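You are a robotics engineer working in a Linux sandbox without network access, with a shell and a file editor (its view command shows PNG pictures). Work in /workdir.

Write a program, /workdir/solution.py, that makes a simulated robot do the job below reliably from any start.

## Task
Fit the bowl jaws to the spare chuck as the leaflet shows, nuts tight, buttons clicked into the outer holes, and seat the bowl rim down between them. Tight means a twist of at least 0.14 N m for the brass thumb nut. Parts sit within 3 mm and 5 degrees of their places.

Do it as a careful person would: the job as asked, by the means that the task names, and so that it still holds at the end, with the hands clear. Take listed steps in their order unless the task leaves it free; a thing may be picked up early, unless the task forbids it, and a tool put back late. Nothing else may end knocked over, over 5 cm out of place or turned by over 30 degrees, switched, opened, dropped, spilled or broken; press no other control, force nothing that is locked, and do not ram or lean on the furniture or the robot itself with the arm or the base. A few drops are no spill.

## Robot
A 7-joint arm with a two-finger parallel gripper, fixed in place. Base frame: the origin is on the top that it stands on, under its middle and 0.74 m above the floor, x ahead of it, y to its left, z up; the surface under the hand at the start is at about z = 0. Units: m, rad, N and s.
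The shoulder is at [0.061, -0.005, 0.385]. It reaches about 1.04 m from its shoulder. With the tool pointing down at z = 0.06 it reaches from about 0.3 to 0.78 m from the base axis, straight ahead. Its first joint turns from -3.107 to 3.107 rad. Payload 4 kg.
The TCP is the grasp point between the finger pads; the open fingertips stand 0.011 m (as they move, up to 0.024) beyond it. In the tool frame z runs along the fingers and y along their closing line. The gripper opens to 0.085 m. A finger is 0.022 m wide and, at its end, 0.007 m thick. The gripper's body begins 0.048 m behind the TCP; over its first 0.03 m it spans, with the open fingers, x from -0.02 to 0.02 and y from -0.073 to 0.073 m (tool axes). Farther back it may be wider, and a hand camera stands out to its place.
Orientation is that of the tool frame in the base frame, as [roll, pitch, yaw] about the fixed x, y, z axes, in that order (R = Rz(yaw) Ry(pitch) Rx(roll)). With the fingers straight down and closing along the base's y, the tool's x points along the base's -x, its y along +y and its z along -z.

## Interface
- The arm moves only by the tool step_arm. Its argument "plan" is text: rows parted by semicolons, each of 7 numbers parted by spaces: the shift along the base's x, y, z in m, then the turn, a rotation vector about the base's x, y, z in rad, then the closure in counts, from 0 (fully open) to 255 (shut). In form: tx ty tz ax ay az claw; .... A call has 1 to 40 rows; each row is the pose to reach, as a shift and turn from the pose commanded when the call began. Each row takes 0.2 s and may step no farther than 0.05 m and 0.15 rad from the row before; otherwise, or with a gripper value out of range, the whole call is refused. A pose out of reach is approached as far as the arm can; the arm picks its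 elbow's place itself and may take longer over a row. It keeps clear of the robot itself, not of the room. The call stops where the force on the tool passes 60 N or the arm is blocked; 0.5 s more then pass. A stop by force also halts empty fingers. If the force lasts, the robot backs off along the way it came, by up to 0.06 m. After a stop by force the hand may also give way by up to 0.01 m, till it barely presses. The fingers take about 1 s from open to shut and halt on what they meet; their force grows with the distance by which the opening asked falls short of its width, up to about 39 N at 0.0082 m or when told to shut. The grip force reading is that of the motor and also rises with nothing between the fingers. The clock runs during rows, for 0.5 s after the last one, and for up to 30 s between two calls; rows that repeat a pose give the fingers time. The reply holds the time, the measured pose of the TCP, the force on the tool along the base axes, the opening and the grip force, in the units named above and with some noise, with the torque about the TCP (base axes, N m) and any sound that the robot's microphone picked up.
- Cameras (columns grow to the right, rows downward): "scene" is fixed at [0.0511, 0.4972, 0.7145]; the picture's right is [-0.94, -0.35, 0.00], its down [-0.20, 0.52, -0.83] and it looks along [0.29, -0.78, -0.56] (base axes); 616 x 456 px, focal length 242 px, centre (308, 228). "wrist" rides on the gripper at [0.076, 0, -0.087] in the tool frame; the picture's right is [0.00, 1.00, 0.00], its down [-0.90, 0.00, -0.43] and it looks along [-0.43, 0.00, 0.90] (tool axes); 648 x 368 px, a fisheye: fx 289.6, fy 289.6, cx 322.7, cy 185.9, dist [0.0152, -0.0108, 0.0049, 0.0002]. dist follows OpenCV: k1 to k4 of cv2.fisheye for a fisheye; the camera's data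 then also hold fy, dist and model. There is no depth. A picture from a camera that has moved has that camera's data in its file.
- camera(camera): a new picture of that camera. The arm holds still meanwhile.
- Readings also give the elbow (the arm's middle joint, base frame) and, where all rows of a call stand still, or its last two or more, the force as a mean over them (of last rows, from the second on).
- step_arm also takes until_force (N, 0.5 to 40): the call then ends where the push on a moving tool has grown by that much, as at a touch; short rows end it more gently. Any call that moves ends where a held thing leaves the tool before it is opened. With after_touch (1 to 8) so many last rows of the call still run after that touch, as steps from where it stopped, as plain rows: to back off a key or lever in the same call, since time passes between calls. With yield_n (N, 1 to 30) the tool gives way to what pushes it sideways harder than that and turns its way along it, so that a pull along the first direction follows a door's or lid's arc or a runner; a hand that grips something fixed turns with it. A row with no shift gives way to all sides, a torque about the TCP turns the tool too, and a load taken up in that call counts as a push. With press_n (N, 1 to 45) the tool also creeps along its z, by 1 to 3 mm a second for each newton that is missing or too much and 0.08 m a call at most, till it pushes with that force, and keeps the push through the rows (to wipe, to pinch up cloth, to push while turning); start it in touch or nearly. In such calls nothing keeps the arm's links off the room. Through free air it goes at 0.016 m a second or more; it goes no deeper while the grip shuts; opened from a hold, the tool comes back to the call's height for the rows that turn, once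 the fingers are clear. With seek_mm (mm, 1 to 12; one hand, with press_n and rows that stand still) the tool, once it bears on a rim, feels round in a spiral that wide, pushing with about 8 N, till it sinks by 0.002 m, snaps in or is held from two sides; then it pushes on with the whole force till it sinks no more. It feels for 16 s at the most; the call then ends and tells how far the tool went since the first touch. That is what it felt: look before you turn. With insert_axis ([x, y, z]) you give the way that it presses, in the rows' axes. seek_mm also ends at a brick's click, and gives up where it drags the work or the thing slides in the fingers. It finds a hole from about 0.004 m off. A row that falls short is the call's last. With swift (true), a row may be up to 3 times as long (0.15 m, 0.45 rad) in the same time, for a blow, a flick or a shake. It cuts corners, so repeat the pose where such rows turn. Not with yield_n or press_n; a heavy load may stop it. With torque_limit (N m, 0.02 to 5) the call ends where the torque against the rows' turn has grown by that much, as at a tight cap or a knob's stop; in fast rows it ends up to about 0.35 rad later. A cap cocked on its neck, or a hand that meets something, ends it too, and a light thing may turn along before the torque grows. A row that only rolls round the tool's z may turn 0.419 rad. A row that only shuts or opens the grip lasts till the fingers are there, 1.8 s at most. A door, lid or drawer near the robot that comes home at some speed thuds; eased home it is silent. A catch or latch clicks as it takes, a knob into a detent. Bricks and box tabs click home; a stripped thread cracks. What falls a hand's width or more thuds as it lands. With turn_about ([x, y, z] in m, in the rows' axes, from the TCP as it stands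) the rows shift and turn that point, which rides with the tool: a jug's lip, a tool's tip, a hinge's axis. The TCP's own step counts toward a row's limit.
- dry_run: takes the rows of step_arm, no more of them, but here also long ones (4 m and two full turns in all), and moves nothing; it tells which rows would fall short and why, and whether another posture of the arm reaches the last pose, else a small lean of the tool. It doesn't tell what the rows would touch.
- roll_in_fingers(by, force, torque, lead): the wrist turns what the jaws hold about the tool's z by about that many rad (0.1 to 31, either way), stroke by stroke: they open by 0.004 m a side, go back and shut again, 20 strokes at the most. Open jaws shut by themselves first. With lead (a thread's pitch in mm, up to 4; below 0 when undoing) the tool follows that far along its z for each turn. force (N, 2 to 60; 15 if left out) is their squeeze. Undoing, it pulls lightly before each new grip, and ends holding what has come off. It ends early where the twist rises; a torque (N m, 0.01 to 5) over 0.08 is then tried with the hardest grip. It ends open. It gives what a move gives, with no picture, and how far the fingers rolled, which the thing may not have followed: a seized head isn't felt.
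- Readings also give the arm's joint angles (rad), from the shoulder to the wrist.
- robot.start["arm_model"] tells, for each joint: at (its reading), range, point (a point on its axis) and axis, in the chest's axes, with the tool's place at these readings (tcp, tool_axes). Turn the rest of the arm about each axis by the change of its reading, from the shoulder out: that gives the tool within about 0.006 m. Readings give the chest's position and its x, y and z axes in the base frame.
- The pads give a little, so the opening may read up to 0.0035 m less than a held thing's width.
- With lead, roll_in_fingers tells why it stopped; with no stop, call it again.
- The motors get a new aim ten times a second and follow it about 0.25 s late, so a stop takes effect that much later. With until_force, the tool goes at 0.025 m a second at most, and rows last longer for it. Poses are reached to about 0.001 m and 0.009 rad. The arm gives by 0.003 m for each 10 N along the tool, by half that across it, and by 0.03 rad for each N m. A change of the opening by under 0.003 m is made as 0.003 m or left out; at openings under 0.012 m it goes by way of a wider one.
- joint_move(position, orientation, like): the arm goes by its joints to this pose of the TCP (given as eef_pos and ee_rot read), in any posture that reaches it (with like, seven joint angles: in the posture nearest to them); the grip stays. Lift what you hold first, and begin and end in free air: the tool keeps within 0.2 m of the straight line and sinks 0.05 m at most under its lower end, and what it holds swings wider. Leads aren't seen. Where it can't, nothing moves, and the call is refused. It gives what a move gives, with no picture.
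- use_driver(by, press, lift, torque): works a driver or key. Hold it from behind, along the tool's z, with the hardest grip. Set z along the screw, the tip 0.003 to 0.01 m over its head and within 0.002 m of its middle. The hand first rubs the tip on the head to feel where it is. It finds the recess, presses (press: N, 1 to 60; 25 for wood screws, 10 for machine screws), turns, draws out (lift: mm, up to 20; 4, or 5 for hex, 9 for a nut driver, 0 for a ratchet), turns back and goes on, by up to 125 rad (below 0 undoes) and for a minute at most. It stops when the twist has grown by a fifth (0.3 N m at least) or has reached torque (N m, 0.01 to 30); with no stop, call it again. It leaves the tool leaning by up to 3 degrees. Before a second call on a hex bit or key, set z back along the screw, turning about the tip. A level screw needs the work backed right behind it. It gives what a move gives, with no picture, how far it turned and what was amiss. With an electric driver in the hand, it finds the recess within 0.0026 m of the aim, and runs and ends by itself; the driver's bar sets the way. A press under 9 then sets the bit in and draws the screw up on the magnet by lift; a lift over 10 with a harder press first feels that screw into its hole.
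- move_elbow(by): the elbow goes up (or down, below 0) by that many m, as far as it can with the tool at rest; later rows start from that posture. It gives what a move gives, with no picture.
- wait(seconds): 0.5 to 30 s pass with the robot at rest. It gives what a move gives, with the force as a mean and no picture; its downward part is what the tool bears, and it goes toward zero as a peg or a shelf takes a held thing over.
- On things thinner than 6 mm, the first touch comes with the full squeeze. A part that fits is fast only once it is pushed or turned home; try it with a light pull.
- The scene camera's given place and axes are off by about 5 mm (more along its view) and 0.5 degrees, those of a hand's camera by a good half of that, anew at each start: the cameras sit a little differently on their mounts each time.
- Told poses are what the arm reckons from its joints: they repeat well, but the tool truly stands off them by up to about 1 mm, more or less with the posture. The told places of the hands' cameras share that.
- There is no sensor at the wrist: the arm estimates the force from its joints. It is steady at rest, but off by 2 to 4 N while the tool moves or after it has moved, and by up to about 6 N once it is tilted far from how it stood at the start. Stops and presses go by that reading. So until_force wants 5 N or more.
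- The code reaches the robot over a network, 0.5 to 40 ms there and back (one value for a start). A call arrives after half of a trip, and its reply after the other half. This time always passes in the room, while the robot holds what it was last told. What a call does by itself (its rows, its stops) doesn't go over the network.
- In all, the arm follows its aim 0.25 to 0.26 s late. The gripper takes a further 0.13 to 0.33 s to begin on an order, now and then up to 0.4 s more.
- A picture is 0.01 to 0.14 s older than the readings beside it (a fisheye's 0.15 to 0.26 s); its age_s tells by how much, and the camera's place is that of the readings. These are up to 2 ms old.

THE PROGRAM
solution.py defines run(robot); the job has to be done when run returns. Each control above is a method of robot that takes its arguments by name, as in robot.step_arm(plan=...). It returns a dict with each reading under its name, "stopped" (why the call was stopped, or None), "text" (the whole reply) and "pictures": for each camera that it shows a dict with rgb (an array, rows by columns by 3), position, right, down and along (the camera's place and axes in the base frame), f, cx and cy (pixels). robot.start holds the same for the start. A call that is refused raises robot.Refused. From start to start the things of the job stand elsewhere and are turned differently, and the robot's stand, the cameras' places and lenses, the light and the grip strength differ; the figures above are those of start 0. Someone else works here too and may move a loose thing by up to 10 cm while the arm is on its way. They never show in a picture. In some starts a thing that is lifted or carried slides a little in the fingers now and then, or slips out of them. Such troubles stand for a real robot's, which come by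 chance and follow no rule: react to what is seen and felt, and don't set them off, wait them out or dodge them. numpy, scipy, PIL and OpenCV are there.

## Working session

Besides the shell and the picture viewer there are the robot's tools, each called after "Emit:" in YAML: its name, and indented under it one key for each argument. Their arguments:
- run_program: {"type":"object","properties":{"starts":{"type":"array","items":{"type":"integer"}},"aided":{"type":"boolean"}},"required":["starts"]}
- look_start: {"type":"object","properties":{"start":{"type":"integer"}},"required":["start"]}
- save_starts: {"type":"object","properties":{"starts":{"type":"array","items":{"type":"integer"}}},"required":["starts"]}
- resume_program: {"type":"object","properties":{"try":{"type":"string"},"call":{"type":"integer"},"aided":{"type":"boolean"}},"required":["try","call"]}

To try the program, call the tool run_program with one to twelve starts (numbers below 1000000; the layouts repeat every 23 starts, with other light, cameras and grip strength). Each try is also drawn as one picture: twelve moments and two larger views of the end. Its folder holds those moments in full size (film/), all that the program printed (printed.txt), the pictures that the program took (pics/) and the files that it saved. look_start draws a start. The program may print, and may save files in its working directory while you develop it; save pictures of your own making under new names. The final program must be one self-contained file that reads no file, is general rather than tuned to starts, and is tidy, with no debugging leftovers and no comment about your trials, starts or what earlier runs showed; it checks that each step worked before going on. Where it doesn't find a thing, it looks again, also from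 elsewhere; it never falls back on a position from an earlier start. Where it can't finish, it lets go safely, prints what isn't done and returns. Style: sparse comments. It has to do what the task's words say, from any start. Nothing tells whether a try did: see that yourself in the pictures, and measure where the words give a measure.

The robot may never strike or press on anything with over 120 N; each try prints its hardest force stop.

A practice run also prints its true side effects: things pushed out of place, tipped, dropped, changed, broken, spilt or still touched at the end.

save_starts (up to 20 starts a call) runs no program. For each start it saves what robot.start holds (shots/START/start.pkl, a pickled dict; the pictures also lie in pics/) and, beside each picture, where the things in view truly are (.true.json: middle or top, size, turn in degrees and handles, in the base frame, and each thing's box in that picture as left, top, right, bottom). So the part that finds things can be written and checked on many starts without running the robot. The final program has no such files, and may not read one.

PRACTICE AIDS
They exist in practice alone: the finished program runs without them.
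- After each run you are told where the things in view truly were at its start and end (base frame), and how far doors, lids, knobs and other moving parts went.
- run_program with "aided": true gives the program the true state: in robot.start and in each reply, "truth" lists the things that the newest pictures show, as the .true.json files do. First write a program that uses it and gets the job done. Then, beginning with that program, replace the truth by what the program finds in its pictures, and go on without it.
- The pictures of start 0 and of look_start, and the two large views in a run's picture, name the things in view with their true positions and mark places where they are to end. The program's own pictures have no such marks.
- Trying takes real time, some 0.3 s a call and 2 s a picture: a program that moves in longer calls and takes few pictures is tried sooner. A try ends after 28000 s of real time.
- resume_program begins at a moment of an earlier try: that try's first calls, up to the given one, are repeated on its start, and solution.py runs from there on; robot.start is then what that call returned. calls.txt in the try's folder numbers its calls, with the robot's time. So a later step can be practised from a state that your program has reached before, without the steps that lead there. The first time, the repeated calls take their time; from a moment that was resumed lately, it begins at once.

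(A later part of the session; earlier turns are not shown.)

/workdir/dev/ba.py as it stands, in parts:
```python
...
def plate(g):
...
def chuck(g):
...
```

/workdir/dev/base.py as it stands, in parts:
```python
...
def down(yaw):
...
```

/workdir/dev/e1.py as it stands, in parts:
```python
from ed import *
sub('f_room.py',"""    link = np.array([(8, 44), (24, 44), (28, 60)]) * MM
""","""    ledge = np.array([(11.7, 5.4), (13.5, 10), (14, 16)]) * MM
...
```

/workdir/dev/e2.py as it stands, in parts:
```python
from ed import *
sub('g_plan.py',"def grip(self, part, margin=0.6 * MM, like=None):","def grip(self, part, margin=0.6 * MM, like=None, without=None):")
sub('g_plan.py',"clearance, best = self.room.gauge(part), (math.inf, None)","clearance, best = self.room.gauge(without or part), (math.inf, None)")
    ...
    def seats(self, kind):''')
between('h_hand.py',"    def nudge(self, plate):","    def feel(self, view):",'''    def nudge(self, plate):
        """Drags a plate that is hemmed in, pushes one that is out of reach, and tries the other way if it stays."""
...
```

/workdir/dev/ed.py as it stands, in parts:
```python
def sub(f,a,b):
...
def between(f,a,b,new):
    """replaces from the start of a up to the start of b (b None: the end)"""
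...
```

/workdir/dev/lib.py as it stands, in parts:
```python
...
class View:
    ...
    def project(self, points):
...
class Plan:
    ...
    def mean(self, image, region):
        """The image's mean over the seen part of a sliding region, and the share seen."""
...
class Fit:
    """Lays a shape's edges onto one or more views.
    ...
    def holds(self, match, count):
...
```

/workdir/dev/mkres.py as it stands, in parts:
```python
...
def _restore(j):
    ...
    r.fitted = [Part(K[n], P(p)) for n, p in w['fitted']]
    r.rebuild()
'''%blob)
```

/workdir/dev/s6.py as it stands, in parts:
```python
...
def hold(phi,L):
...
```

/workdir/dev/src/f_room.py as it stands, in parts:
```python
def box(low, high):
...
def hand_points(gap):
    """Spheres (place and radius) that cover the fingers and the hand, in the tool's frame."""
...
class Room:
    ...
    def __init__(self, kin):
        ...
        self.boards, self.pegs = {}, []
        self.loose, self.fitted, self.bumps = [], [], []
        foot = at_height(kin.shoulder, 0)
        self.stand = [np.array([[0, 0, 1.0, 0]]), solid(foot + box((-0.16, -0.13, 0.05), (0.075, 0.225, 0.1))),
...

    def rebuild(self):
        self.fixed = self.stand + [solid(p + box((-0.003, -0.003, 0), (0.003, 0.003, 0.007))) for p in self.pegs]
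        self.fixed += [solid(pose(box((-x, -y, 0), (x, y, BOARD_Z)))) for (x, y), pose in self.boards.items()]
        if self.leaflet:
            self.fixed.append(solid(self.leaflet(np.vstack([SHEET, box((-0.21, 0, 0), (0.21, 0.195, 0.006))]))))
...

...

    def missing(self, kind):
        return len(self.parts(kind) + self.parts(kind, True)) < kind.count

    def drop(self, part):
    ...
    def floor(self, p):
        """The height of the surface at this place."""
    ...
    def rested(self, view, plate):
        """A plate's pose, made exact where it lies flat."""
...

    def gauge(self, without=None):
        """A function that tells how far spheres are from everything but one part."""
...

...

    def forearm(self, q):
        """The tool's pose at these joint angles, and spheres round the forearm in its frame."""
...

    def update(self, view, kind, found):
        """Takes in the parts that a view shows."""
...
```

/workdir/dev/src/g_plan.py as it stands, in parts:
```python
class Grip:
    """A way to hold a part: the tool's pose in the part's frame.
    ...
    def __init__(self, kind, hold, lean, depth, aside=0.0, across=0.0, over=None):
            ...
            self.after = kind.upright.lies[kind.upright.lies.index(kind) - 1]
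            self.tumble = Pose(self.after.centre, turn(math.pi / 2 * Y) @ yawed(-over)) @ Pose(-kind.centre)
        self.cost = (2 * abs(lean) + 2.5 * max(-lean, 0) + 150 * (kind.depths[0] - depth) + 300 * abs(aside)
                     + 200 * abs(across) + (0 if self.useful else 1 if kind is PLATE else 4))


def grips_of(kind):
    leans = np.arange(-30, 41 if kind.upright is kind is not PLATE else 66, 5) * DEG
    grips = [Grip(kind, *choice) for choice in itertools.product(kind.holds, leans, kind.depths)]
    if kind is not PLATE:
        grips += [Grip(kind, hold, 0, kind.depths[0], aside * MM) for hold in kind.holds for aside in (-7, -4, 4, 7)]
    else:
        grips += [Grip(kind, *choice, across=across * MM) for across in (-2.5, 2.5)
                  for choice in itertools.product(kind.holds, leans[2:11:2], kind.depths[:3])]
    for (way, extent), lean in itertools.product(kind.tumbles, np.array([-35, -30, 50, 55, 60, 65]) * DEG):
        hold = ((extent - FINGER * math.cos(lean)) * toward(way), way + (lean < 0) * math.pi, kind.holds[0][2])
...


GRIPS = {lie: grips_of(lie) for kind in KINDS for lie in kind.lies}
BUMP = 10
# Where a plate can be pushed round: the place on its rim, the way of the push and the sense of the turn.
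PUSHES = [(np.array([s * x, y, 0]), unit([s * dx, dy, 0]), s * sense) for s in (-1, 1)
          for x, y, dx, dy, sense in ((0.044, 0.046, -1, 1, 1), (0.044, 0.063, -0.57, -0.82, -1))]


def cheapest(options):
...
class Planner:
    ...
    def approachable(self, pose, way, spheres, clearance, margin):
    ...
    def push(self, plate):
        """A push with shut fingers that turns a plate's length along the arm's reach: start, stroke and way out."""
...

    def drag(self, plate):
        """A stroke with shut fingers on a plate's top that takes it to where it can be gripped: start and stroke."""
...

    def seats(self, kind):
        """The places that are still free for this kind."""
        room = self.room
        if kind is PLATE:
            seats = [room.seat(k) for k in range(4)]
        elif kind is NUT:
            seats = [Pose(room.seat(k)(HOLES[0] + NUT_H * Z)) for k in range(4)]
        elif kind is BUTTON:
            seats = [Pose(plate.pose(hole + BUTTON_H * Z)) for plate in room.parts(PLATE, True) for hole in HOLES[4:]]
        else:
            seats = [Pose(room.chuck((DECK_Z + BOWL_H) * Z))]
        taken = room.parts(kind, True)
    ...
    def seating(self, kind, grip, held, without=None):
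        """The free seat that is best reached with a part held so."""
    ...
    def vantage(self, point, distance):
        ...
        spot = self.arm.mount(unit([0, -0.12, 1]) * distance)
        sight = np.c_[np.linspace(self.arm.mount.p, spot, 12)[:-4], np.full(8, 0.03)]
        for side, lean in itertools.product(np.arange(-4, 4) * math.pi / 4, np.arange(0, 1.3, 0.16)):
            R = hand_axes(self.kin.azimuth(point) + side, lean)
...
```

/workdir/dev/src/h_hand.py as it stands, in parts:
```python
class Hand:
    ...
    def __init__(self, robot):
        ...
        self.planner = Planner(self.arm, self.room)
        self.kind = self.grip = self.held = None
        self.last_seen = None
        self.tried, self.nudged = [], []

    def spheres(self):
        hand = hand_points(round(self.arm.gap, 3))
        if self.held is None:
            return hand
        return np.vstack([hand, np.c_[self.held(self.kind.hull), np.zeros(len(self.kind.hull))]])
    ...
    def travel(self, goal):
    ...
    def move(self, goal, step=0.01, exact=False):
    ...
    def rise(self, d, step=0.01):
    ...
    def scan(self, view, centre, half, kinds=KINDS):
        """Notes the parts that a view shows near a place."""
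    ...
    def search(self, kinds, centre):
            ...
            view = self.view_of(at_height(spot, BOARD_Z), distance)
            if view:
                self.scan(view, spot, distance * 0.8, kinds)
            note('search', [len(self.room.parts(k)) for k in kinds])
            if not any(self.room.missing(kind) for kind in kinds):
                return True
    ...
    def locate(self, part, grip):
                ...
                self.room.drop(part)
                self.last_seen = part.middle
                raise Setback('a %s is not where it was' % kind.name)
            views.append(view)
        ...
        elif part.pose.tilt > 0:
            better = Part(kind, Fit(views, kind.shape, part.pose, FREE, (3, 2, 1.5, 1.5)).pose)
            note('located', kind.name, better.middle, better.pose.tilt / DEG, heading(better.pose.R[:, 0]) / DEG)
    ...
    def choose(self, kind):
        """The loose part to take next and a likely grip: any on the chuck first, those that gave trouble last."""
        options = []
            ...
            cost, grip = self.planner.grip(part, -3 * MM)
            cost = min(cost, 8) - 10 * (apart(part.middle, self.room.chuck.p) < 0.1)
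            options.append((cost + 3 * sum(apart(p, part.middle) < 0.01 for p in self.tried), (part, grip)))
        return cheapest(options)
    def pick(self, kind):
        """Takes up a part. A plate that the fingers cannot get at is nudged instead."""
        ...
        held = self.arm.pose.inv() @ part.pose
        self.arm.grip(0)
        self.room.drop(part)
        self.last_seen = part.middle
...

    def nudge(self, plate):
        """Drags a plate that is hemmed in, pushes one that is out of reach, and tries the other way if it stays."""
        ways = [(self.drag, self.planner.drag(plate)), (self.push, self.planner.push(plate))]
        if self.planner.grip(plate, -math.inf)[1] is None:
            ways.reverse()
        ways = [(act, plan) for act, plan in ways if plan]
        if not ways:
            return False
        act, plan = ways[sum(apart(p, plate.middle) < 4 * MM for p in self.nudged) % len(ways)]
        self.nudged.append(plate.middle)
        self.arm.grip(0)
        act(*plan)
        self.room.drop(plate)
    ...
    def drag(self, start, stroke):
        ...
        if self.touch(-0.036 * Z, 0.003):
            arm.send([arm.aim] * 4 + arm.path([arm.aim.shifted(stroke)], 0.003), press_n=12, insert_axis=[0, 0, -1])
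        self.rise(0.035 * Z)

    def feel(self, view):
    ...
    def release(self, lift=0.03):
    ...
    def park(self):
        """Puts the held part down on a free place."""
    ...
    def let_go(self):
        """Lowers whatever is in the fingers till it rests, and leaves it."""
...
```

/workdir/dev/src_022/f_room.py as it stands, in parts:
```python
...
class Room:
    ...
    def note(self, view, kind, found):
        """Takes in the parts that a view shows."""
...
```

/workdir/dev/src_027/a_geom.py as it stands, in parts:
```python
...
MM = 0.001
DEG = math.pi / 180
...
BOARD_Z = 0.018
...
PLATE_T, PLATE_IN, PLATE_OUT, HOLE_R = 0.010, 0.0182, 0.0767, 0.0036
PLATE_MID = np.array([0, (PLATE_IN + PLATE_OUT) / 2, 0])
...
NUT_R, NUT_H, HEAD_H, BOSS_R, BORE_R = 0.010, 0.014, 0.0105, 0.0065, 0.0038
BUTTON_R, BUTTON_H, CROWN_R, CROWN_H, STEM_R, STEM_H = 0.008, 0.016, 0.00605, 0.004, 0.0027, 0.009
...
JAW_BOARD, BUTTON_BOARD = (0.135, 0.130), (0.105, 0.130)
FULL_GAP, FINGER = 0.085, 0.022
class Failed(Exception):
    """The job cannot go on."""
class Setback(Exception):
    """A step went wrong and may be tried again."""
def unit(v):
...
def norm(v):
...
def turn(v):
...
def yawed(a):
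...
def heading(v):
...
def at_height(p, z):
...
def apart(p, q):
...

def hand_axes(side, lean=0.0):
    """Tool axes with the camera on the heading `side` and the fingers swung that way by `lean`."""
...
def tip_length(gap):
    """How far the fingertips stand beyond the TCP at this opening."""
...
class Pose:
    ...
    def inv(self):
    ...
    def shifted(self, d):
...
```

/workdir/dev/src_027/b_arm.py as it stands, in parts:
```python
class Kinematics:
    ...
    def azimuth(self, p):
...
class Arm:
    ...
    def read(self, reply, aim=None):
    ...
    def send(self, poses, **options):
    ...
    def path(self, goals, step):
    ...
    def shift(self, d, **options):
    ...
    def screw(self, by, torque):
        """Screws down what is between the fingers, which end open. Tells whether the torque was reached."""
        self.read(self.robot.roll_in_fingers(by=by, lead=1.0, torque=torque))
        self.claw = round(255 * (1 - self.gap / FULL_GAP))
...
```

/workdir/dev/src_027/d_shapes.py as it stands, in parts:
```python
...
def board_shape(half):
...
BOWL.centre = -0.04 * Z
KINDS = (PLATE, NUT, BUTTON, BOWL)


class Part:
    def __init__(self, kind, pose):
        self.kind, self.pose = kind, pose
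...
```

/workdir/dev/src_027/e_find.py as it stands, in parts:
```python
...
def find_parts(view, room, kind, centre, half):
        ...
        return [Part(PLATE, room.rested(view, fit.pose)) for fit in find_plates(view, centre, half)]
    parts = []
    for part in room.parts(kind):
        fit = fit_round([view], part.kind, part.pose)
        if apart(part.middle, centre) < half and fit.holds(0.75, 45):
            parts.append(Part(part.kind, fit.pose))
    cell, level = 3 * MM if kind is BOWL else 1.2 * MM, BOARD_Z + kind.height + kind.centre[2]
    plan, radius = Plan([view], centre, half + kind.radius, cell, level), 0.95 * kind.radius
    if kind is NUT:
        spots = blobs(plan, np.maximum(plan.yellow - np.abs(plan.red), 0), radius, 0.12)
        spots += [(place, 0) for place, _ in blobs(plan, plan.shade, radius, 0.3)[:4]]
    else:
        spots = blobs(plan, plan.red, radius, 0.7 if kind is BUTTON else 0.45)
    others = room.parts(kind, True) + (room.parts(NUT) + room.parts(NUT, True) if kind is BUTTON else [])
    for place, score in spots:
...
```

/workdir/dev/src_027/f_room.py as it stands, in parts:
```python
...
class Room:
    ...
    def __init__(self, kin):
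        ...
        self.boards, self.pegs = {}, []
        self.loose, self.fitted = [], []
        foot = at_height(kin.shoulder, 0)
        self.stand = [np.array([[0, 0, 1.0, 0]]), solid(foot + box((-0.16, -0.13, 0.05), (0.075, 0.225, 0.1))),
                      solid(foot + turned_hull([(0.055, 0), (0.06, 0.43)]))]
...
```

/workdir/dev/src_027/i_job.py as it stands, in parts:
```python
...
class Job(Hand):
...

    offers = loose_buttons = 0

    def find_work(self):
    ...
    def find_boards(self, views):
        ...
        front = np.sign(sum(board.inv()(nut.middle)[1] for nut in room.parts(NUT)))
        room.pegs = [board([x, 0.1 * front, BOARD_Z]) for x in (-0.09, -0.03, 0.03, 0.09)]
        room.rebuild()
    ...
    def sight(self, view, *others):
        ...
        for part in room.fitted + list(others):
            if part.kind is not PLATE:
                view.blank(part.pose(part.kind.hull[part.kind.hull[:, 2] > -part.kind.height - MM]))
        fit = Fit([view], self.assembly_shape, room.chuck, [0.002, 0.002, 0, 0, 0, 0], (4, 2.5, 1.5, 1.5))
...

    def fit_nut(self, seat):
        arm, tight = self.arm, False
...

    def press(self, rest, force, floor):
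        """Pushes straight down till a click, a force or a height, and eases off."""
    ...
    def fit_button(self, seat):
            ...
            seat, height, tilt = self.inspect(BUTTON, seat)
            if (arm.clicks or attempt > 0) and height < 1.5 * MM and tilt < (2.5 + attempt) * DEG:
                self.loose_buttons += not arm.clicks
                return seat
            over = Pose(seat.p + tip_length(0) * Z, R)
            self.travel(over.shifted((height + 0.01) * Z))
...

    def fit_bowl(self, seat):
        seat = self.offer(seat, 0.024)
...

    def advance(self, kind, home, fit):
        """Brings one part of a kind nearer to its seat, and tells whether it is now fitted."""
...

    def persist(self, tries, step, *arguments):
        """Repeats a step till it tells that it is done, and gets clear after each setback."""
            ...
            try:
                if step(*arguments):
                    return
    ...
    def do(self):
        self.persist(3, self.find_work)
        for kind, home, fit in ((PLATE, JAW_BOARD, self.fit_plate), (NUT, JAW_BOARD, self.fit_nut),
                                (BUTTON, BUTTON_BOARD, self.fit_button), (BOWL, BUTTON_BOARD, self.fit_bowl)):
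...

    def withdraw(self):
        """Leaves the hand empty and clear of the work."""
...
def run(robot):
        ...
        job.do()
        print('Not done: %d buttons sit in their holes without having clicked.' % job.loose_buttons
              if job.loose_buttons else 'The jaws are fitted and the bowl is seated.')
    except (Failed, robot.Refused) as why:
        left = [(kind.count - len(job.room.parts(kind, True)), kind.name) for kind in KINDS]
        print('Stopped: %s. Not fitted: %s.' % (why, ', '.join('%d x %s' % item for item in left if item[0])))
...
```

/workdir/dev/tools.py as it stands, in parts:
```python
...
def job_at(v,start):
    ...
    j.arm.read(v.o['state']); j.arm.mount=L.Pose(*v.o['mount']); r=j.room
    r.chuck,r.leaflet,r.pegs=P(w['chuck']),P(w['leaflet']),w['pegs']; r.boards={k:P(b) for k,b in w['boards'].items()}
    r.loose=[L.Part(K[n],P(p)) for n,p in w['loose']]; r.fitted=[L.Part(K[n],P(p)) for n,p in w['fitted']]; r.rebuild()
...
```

```bash
cd /workdir/dev; cp -r src src_029; cat > e3.py <<'E'
from ed import *
# shapes
sub('d_shapes.py',"KINDS = (PLATE, NUT, BUTTON, BOWL)\n","""KINDS = (PLATE, NUT, BUTTON, BOWL)
# A plate looks the same upside down, but buttons do not click into it.
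OVERTURNED = copy.copy(PLATE)
PLATE.lies.append(OVERTURNED)
""")
# find
sub('e_find.py',"""    if kind is PLATE:
        return [Part(PLATE, room.rested(view, fit.pose)) for fit in find_plates(view, centre, half)]
    parts = []
""","""    parts = []
    if kind is PLATE:
        poses = [fit.pose for fit in find_plates(view, centre, half)]
        for known in room.parts(PLATE):
            same = [pose for pose in poses if apart(pose(PLATE_MID), known.middle) < 0.01]
            poses = [pose for pose in poses if pose not in same]
            if not same and apart(known.middle, centre) < half:
                fit = Fit([view], plate_shape, known.pose, FREE, (3, 2, 1.5, 1.5))
                same = [fit.pose] * fit.holds(0.75, 130)
            parts += [Part(known.kind, room.rested(view, pose)) for pose in same[:1]]
        new = [Part(PLATE, room.rested(view, pose)) for pose in poses]
        return new + [part for part in parts if all(norm(part.middle - other.middle) > 0.01 for other in new)]
""")
# room
sub('f_room.py',"        self.loose, self.fitted, self.bumps = [], [], []\n","        self.loose, self.fitted = [], []\n        self.bumps, self.unproven = [], []\n")
sub('f_room.py',"""        self.fixed = self.stand + [solid(p + box((-0.003, -0.003, 0), (0.003, 0.003, 0.007))) for p in self.pegs]
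        self.fixed += [solid(pose(box((-x, -y, 0), (x, y, BOARD_Z)))) for (x, y), pose in self.boards.items()]
""","""        boards = self.boards
        self.fixed = self.stand + [solid(pose(box((-x, -y, 0), (x, y, BOARD_Z)))) for (x, y), pose in boards.items()]
        self.fixed += [solid(boards[JAW_BOARD](p + box((-0.003, -0.003, 0), (0.003, 0.003, 0.007)))) for p in self.pegs]
""")
between('f_room.py',"    def gauge(self, without=None):","    def forearm(self, q):",'''    def gaps(self, without=None):
        """A function that tells how far each of some spheres is from everything but one part."""
        solids = self.fixed + [part.solid for part in self.loose + self.fitted if part is not without]
        planes, starts = np.vstack(solids), np.cumsum([0] + [len(s) for s in solids[:-1]])

        def distances(pose, spheres):
            outside = np.maximum.reduceat(pose(spheres[:, :3]) @ planes[:, :3].T + planes[:, 3], starts, axis=1)
            return outside.min(1) - spheres[:, 3]
        return distances

    def gauge(self, without=None):
        distances = self.gaps(without)
        return lambda pose, spheres: float(distances(pose, spheres).min())

''')
sub('f_room.py','''    def update(self, view, kind, found):''','''    def true_boards(self, view):
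        """Follows a board that has been shifted a little."""
        for half, pose in self.boards.items():
            still = Fit([view], board_shape(half), pose, [MM / 3, MM / 3, 0, 0, 0, 0.002], (1.5,))
            moved = Fit([view], board_shape(half), pose, [0.004, 0.004, 0, 0, 0, 0.03], (10, 7, 5, 3, 2, 1.5))
            note('board %.2f %.2f %d' % (still.match, moved.match, moved.count), (moved.pose.p - pose.p)[:2] * 1000)
            if moved.holds(max(still.match + 0.15, 0.55), 50):
                self.boards[half] = moved.pose
                self.rebuild()

    def update(self, view, kind, found):''')
sub('i_job.py',"room.pegs = [board([x, 0.1 * front, BOARD_Z]) for x in (-0.09, -0.03, 0.03, 0.09)]","room.pegs = [(x, 0.1 * front, BOARD_Z) for x in (-0.09, -0.03, 0.03, 0.09)]")
# grips
sub('g_plan.py',"""            self.tumble = Pose(self.after.centre, turn(math.pi / 2 * Y) @ yawed(-over)) @ Pose(-kind.centre)
""","""            self.tumble = Pose(self.after.centre, turn(math.pi / 2 * Y) @ yawed(-over)) @ Pose(-kind.centre)
        if over is not None and kind is OVERTURNED:
            # The plate is stood on a tip, leaning well past upright, and left to sink onto its other face.
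            tip = PLATE_CORNERS[0] * math.cos(over) * X - PLATE_T * Z
            self.tumble = (Pose(tip, turn((lean - 125 * DEG) * math.cos(over) * Y)) @ Pose(-tip)
                           @ Pose(kind.centre, turn(math.pi * Y)) @ Pose(-kind.centre))
""")
sub('g_plan.py',"""    if kind is not PLATE:
        grips += [Grip(kind, hold, 0, kind.depths[0], aside * MM) for hold in kind.holds for aside in (-7, -4, 4, 7)]
    else:
        grips += [Grip(kind, *choice, across=across * MM) for across in (-2.5, 2.5)
                  for choice in itertools.product(kind.holds, leans[2:11:2], kind.depths[:3])]
""","""    if kind is PLATE:
        grips += [Grip(kind, *choice, across=across * MM) for across in (-2.5, 2.5)
                  for choice in itertools.product(kind.holds, leans[2:11:2], kind.depths[:3])]
    elif kind is OVERTURNED:
        grips += [Grip(kind, hold, lean, kind.depths[0], over=hold[1]) for hold in kind.holds for lean in leans[-3:]]
    else:
        grips += [Grip(kind, hold, 0, kind.depths[0], aside * MM) for hold in kind.holds for aside in (-7, -4, 4, 7)]
""")
sub('g_plan.py',"BUMP = 10\n","""BUMP = 10
UNDERSIDE = np.c_[PLATE_EDGE[::2, :3] - 0.85 * PLATE_T * Z, np.zeros(len(PLATE_EDGE[::2]))]
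SURROUNDS = np.vstack([np.c_[r * CIRCLE + z * Z, np.zeros(len(CIRCLE))]
                       for r, z in ((0.04, -0.005), (0.055, -0.005), (0.07, -0.005), (0.04, 0.07), (0.07, 0.07))])
DRAG_SPOTS = np.array([(0, 52, 0), (0, 66, 0), (20, 56, 0), (-20, 56, 0), (0, 32, 0), (36, 56, 0), (-36, 56, 0)]) * MM
""")
between('g_plan.py',"    def drag(self, plate):","    def seats(self, kind):",'''    def strokes(self, plate, vain):
        """Level shifts that take a plate to where it can be gripped, or to where there is more room; the best first."""
        room, gaps, options = self.room, self.room.gaps(plate), []
        before, lie = np.minimum(gaps(plate.pose, UNDERSIDE), MM), yawed(heading(plate.pose.R[:, 0]))
        for way in map(toward, np.arange(0, 360, 15) * DEG):
            jam = 0
            for n in range(1, 21):
                stroke = n * 5 * MM * way
                jam = max(jam, np.max(before - gaps(plate.pose.shifted(stroke), UNDERSIDE)))
                if jam > 7 * MM:
                    break
                levels = {room.floor(plate.middle + stroke + 0.015 * d) for d in (X, -X, Y, -Y)}
                spot = at_height(plate.middle + stroke, min(levels) + PLATE_T)
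                if n not in (4, 8, 14, 20) or len(levels) > 1 or spot[2] > plate.middle[2] + 0.012:
                    continue
                there = Part(PLATE, Pose(spot, lie) @ Pose(-PLATE_MID))
                outside = np.maximum(np.abs(room.boards[JAW_BOARD].inv()(spot)[:2] + 0.2 * X) - [0.34, 0.14], 0)
                cost = (0.1 * n + 400 * jam + 8 * np.mean(gaps(Pose(spot), SURROUNDS) < 0) + 30 * outside.sum()
                        + 30 * max(plate.middle[2] - spot[2] - 0.02, 0) + 3 * sum(unit(v) @ way > 0.8 for v in vain))
                options.append((cost, stroke, there))
        ranked = []
        for cost, stroke, there in sorted(options, key=lambda option: option[0])[:40]:
            effort, grip = self.grip(there, 3 * MM, without=plate)
            clear = grip and grip.useful and gaps(there.pose, UNDERSIDE).min() > -2 * MM
            ranked.append((cost + (min(effort, 4) if clear else 5), stroke, bool(clear)))
        return [option[1:] for option in sorted(ranked, key=lambda option: option[0])]

    def drag(self, plate, vain):
        """A stroke with shut fingers on a plate's top: start, stroke, and whether the plate can then be gripped."""
        clearance, spheres = self.room.gauge(plate), hand_points(0.0)
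        starts = []
        for spot, side, lean in itertools.product(DRAG_SPOTS, range(0, 360, 30), (0, 15, 30, 45)):
            R = hand_axes(side * DEG, lean * DEG)
            tips = spheres[spheres[:, 3] == 0, :3] @ R.T
            depth = tips @ plate.pose.R[:, 2]
            start = Pose(plate.pose(spot) - tips[depth < depth.min() + MM].mean(0), R)
            cost = self.effort(start, spheres, clearance, MM)
            if cost is not None and self.approachable(start, Z, spheres, clearance, MM):
                starts.append((cost + 1.5 * lean * DEG + 30 * apart(spot, DRAG_SPOTS[0]), start))
        starts.sort(key=lambda option: option[0])
        for stroke, frees in self.strokes(plate, vain) if starts else ():
            for _, start in starts:
                if all(self.effort(start.shifted(s * stroke), spheres, clearance, 0) is not None for s in (1, 0.6, 0.3)):
                    return start, stroke
        return None

''')
sub('g_plan.py',"""            seats = [Pose(plate.pose(hole + BUTTON_H * Z)) for plate in room.parts(PLATE, True) for hole in HOLES[4:]]
""","""            plates = room.parts(PLATE, True)
            plates = [plate for plate in plates if near_any(plate.middle, room.unproven, 0.01)] or plates
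            seats = [Pose(plate.pose(hole + BUTTON_H * Z)) for plate in plates for hole in HOLES[4:]]
""")
sub('g_plan.py',"""        sight = np.c_[np.linspace(self.arm.mount.p, spot, 12)[:-4], np.full(8, 0.03)]
""","""        end = spot + 0.05 * unit(self.arm.mount.p - spot)
        sight = np.c_[np.linspace(self.arm.mount.p, end, 10), np.full(10, 0.03)]
""")
sub('a_geom.py',"def hand_axes(","""def near_any(p, places, within):
    return any(apart(p, place) < within for place in places)


def hand_axes(""")
E
python3 e3.py; sed -i 's/    def strokes(self, plate, vain):/    def strokes(self, plate, vain):/' src/g_plan.py; cat > e4.py <<'E'
from ed import *
sub('g_plan.py','''            ranked.append((cost + (min(effort, 4) if clear else 5), stroke, bool(clear)))
        return [option[1:] for option in sorted(ranked, key=lambda option: option[0])]''','''            ranked.append((cost + (min(effort, 4) if clear else 5), stroke))
        return [stroke for _, stroke in sorted(ranked, key=lambda option: option[0])]''')
sub('g_plan.py',"on a plate's top: start, stroke, and whether the plate can then be gripped.","on a plate's top, and where it starts. `vain` are strokes that did not help.")
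sub('g_plan.py',"for stroke, frees in self.strokes","for stroke in self.strokes")
sub('g_plan.py',"                if all(self.effort(start.shifted(s * stroke), spheres, clearance, 0) is not None for s in (1, 0.6, 0.3)):","                if None not in (self.effort(start.shifted(s * stroke), spheres, clearance, 0) for s in (1, 0.6, 0.3)):")
# hand
sub('h_hand.py',"        self.last_seen = None\n        self.tried, self.nudged = [], []\n","        self.last_seen = self.undropped = self.source = None\n        self.tried, self.nudged = [], []\n")
sub('h_hand.py',"""            self.held = None
            raise Setback('the %s slipped""","""            self.held = None
            if self.kind is PLATE and self.undropped is None:
                self.undropped = [part.middle for part in self.room.parts(PLATE)]
            raise Setback('the %s slipped""")
sub('h_hand.py',"""            if view:
                self.scan(view, spot, distance * 0.8, kinds)
""","""            if view:
                self.room.true_boards(view)
                self.scan(view, spot, distance * 0.8, kinds)
""")
sub('h_hand.py',"better = Part(kind, Fit(views, kind.shape","better = Part(part.kind, Fit(views, kind.shape")
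sub('h_hand.py',"any on the chuck first, those that gave trouble last.","any on or by the chuck first, troublesome ones last.")
sub('h_hand.py',"self.room.chuck.p) < 0.1)\n","self.room.chuck.p) < 0.135)\n")
sub('h_hand.py',"        self.last_seen = part.middle\n        if abs(self.arm.gap","        self.last_seen = self.source = part.middle\n        if abs(self.arm.gap")
between('h_hand.py',"    def nudge(self, plate):","        self.arm.grip(0)\n        act(",'''    def nudge(self, plate):
        """Drags a plate that is hemmed in, pushes one that is out of reach, and tries other ways if it stays."""
        vain = [stroke for middle, stroke in self.nudged if apart(middle, plate.middle) < 4 * MM]
        ways = [(self.drag, self.planner.drag(plate, vain)), (self.push, self.planner.push(plate))]
        hemmed = self.planner.grip(plate, -math.inf)[1] is not None
        if len(vain) % 4 == 3 if hemmed else len(vain) % 2 == 0:
            ways.reverse()
        act, plan = next((way for way in ways if way[1]), (None, None))
        if plan is None:
            return False
        self.nudged.append((plate.middle, plan[1]))
''')
sub('h_hand.py',"""            arm.send([arm.aim] * 4 + arm.path([arm.aim.shifted(stroke)], 0.003), press_n=12, insert_axis=[0, 0, -1])
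        self.rise(0.035 * Z)""","""            arm.send([arm.aim] * 4 + arm.path([arm.aim.shifted(stroke)], 0.003), press_n=12, insert_axis=[0, 0, -1])
        arm.shift(0.015 * Z, step=0.005)
        self.rise(0.025 * Z)""")
sub('h_hand.py',"""        self.last_seen = None
        self.release()
""","""        self.last_seen = None
        if self.kind is OVERTURNED and part.kind is PLATE:
            self.held = None
            self.arm.grip(FULL_GAP)
            self.rise(-0.05 * pose.R[:, 2], 0.005)
        self.release()
""")
# job
sub('i_job.py',"    offers = loose_buttons = 0\n","    offers = overturned = 0\n")
sub('i_job.py',"            if part.kind is not PLATE:\n                view.blank","            if part.kind.upright is not PLATE:\n                view.blank")
between('i_job.py',"    def fit_nut(self, seat):","    def press(self",'''    def survey_nut(self, seat):
        """Looks at a nut on its stud from straight above. Gives its seat and its height over it."""
        self.travel(Pose(seat.p + (tip_length(2 * NUT_R) + 0.017) * Z, hand_axes(self.arm.kin.azimuth(seat.p))))
        return self.inspect(NUT, seat)[:2]

    def straddle(self, top):
        """Puts the open fingers round a nut's head."""
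        place = Pose(top + (tip_length(2 * NUT_R) - 0.008) * Z, hand_axes(self.arm.kin.azimuth(top)))
        if apart(self.arm.pose.p, place.p) > 3 * MM:
            self.travel(place.shifted(0.025 * Z))
        self.move(place, step=0.005, exact=True)
        return place

    def fit_nut(self, seat):
        arm, tight = self.arm, False
        seat = self.offer(seat, 0.017)
        self.lower(seat, 8.5 * MM, 0.0012)
        self.release(0.02)
        for _ in range(8):
            seat, height = self.survey_nut(seat)
            if height > 9.5 * MM:
                raise Setback('a thumb nut is not on its stud')
            if tight and height < 1.5 * MM:
                return seat
            place = self.straddle(seat.p)
            tight = arm.screw(31, 0.17)
            note('roll', tight)
            if tight:
                self.move(Pose(place.p, arm.pose.R), exact=True)
                arm.screw(2, 0.3)
                note('roll', arm.stopped)
            self.rise(0.025 * Z, 0.008)
        raise Failed('a thumb nut does not come tight')

    def undo_nut(self, seat):
        """Unscrews a nut, and ends holding it."""
        arm, grip = self.arm, GRIPS[NUT][0]
        arm.grip(grip.opening)
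        for _ in range(6):
            seat, height = self.survey_nut(seat)
            place = self.straddle(seat.p + height * Z)
            arm.screw(-31, 0.6)
            note('undo', height * 1000, arm.gap, arm.stopped)
            off = arm.gap < grip.width + 2.5 * MM
            if off:
                arm.claw = 255
                self.room.fitted = [part for part in self.room.fitted if norm(part.middle - seat.p) > 5 * MM]
                self.kind, self.grip, self.held = NUT, grip, place.inv() @ seat.shifted(height * Z)
            self.rise(0.025 * Z, 0.004)
            if off:
                return
        raise Failed('a thumb nut does not come off')

''')
sub('i_job.py',"""            if (arm.clicks or attempt > 0) and height < 1.5 * MM and tilt < (2.5 + attempt) * DEG:
                self.loose_buttons += not arm.clicks
                return seat
""","""            if arm.clicks and height < 1.5 * MM and tilt < (2.5 + attempt) * DEG:
                self.room.unproven = [p for p in self.room.unproven if apart(p, seat.p) > 0.04]
                return seat
            if attempt and not arm.clicks and height < 1.5 * MM:
                self.condemn(seat)
""")
sub('i_job.py',"    def fit_bowl(self, seat):",'''    def condemn(self, seat):
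        """Notes that a button sits loose in this seat, so that the plate must be upside down."""
        room = self.room
        self.overturned += 1
        if self.overturned > 4:
            raise Failed('the buttons do not click into a jaw plate')
        room.loose.append(Part(BUTTON, seat))
        room.fitted = [Part(OVERTURNED, part.pose) if part.kind is PLATE and apart(part.middle, seat.p) < 0.04 else part
                       for part in room.fitted]
        raise Setback('a jaw plate is upside down')

    def fit_bowl(self, seat):''')
between('i_job.py',"    def advance(self, kind, home, fit):","    def persist(",'''    def free(self, plate):
        """Takes a step toward clearing a fitted plate of all that is on it, and tells whether it is now free."""
        room = self.room
        nuts = [nut for nut in room.parts(NUT, True) if apart(nut.middle, plate.middle) < 0.02]
        if self.held is not None:
            self.park()
        elif any(apart(button.middle, plate.middle) < 0.04 for button in room.parts(BUTTON)):
            self.pick(BUTTON)
        elif nuts:
            self.undo_nut(nuts[0].pose)
        else:
            room.fitted.remove(plate)
            room.loose.append(plate)
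            self.undropped = []
        return plate not in room.fitted and not nuts

    def advance(self):
        """Brings the next part nearer to its seat, and tells whether it is now fitted."""
        room = self.room
        wrong = [part for part in room.fitted if part.kind is OVERTURNED]
        if wrong:
            return self.free(wrong[0])
        kind, home, fit = next(step for step in (
            (PLATE, JAW_BOARD, self.fit_plate), (NUT, JAW_BOARD, self.fit_nut), (BUTTON, BUTTON_BOARD, self.fit_button),
            (BOWL, BUTTON_BOARD, self.fit_bowl)) if room.unfitted(step[0]))
        if self.held is None:
            self.account(kind, home)
            self.pick(kind)
            self.offers = 0
        if self.held is None:
            return False
        self.offers += 1
        seat = self.grip.square and self.offers < 3 and self.planner.seating(kind, self.grip, self.held)
        if seat:
            part = Part(kind, fit(seat))
            room.fitted.append(part)
            if kind is PLATE and self.undropped is not None and not near_any(self.source, self.undropped, 0.01):
                room.unproven.append(part.middle)
            self.tried, self.last_seen = [], None
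        elif self.offers < 5:
            self.park()
        else:
            self.let_go()
        return bool(seat)

''')
sub('i_job.py',"def persist(self, tries, step, *arguments):","def persist(self, tries, step):")
sub('i_job.py',"if step(*arguments):","if step():")
between('i_job.py',"        for kind, home, fit in ((PLATE, JAW_BOARD","    def withdraw",'''        while any(map(self.room.unfitted, KINDS)):
            self.persist(24, self.advance)

''')
sub('i_job.py',"""        print('Not done: %d buttons sit in their holes without having clicked.' % job.loose_buttons
              if job.loose_buttons else 'The jaws are fitted and the bowl is seated.')
""","""        print('The jaws are fitted and the bowl is seated.')
""")
sub('i_job.py',"left = [(kind.count - len(job.room.parts(kind, True)), kind.name) for kind in KINDS]","left = [(job.room.unfitted(kind), kind.name) for kind in KINDS]")
sub('f_room.py',"""    def missing(self, kind):
        return len(self.parts(kind) + self.parts(kind, True)) < kind.count
""","""    def unfitted(self, kind):
        return kind.count - len(self.parts(kind, True))

    def missing(self, kind):
        return len(self.parts(kind)) < self.unfitted(kind)
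""")
sub('b_arm.py','''"""Screws down what is between the fingers, which end open. Tells whether the torque was reached."""
        self.read(self.robot.roll_in_fingers(by=by, lead=1.0, torque=torque))''','''"""Screws what is between the fingers down, or up if `by` is below 0. Tells whether the torque was reached."""
        self.read(self.robot.roll_in_fingers(by=by, lead=math.copysign(1.0, by), torque=torque))''')
E
python3 e4.py; sed -i 's/        return plate not in room.fitted and not nuts/        return plate in room.loose/' src/i_job.py; ./build.sh
sed -i "s/r.chuck,r.leaflet,r.pegs=P(w\['chuck'\]),P(w\['leaflet'\]),w\['pegs'\]; r.boards={k:P(b) for k,b in w\['boards'\].items()}/r.chuck,r.leaflet=P(w['chuck']),P(w['leaflet']); r.boards={k:P(b) for k,b in w['boards'].items()}; r.pegs=[p if isinstance(p,tuple) else r.boards[L.JAW_BOARD].inv()(p) for p in w['pegs']]/" tools.py
sed -i "s/    r.rebuild()/    r.pegs = [p if isinstance(p, tuple) else r.boards[JAW_BOARD].inv()(p) for p in w['pegs']]\n    r.rebuild()/" mkres.py
cat > t22.py <<'E'
from tools import *
import time
ims=[]
for run,ns,n in (('029_start172',91,155),('029_start172',168,178),('029_start172',263,271),('029_start173',49,56),('029_start173',137,174),('029_start173',274,283),('029_start174',168,178),('027_start149',535,542)):
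    vs,_=at(run,ns)
    n=max(int(f[-14:-10]) for f in glob.glob('/workdir/runs/%s/v*'%run) if int(f[-14:-10])<=n)
    v,j=at(run,n); j.room.true_boards(vs)
    j.scan(v,v.tool.p,0.15,[L.PLATE])
    p=min(j.room.parts(L.PLATE),key=lambda p:L.apart(p.middle,v.tool.p))
    t=time.time(); d=j.planner.drag(p,[])
    print(run,n,p.middle,'tilt %.0f'%(p.pose.tilt/L.DEG),'grip',j.planner.grip(p)[0],d and (p.pose.inv()(d[0]([0,0,.024])).round(3),d[0].R[:,2].round(2),(d[1]*1000).round()),'%.1fs'%(time.time()-t))
    im=draw(v,[(L.plate_shape,p.pose),(L.board_shape(L.JAW_BOARD),j.room.boards[L.JAW_BOARD])])
    if d:
        a,b=v.project([d[0]([0,0,.024]),d[0]([0,0,.024])+d[1]]).astype(int); cv2.arrowedLine(im,tuple(map(int,a)),tuple(map(int,b)),(0,0,255),2)
    ims.append(im)
save(tile(ims,2))
E
python3 t22.py
```

```text
board 1.00 1.00 26 [-0.347  0.106]
board 0.92 0.92 75 [0.528 0.383]Traceback (most recent call last):
  File "/workdir/dev/t22.py", line 10, in <module>
    t=time.time(); d=j.planner.drag(p,[])
                     ~~~~~~~~~~~~~~^^^^^^
  File "/workdir/dev/lib.py", line 1159, in drag
    for stroke in self.strokes(plate, vain) if starts else ():
                  ~~~~~~~~~~~~^^^^^^^^^^^^^
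  File "/workdir/dev/lib.py", line 1135, in strokes
    outside = np.maximum(np.abs(room.boards[JAW_BOARD].inv()(spot)[:2] + 0.2 * X) - [0.34, 0.14], 0)
                                ~~~~~~~~~~~~~~~~~~~~~~~~~~~~~~~~~~~~~~~^~~~~~~~~
ValueError: operands could not be broadcast together with shapes (2,) (3,) 
```

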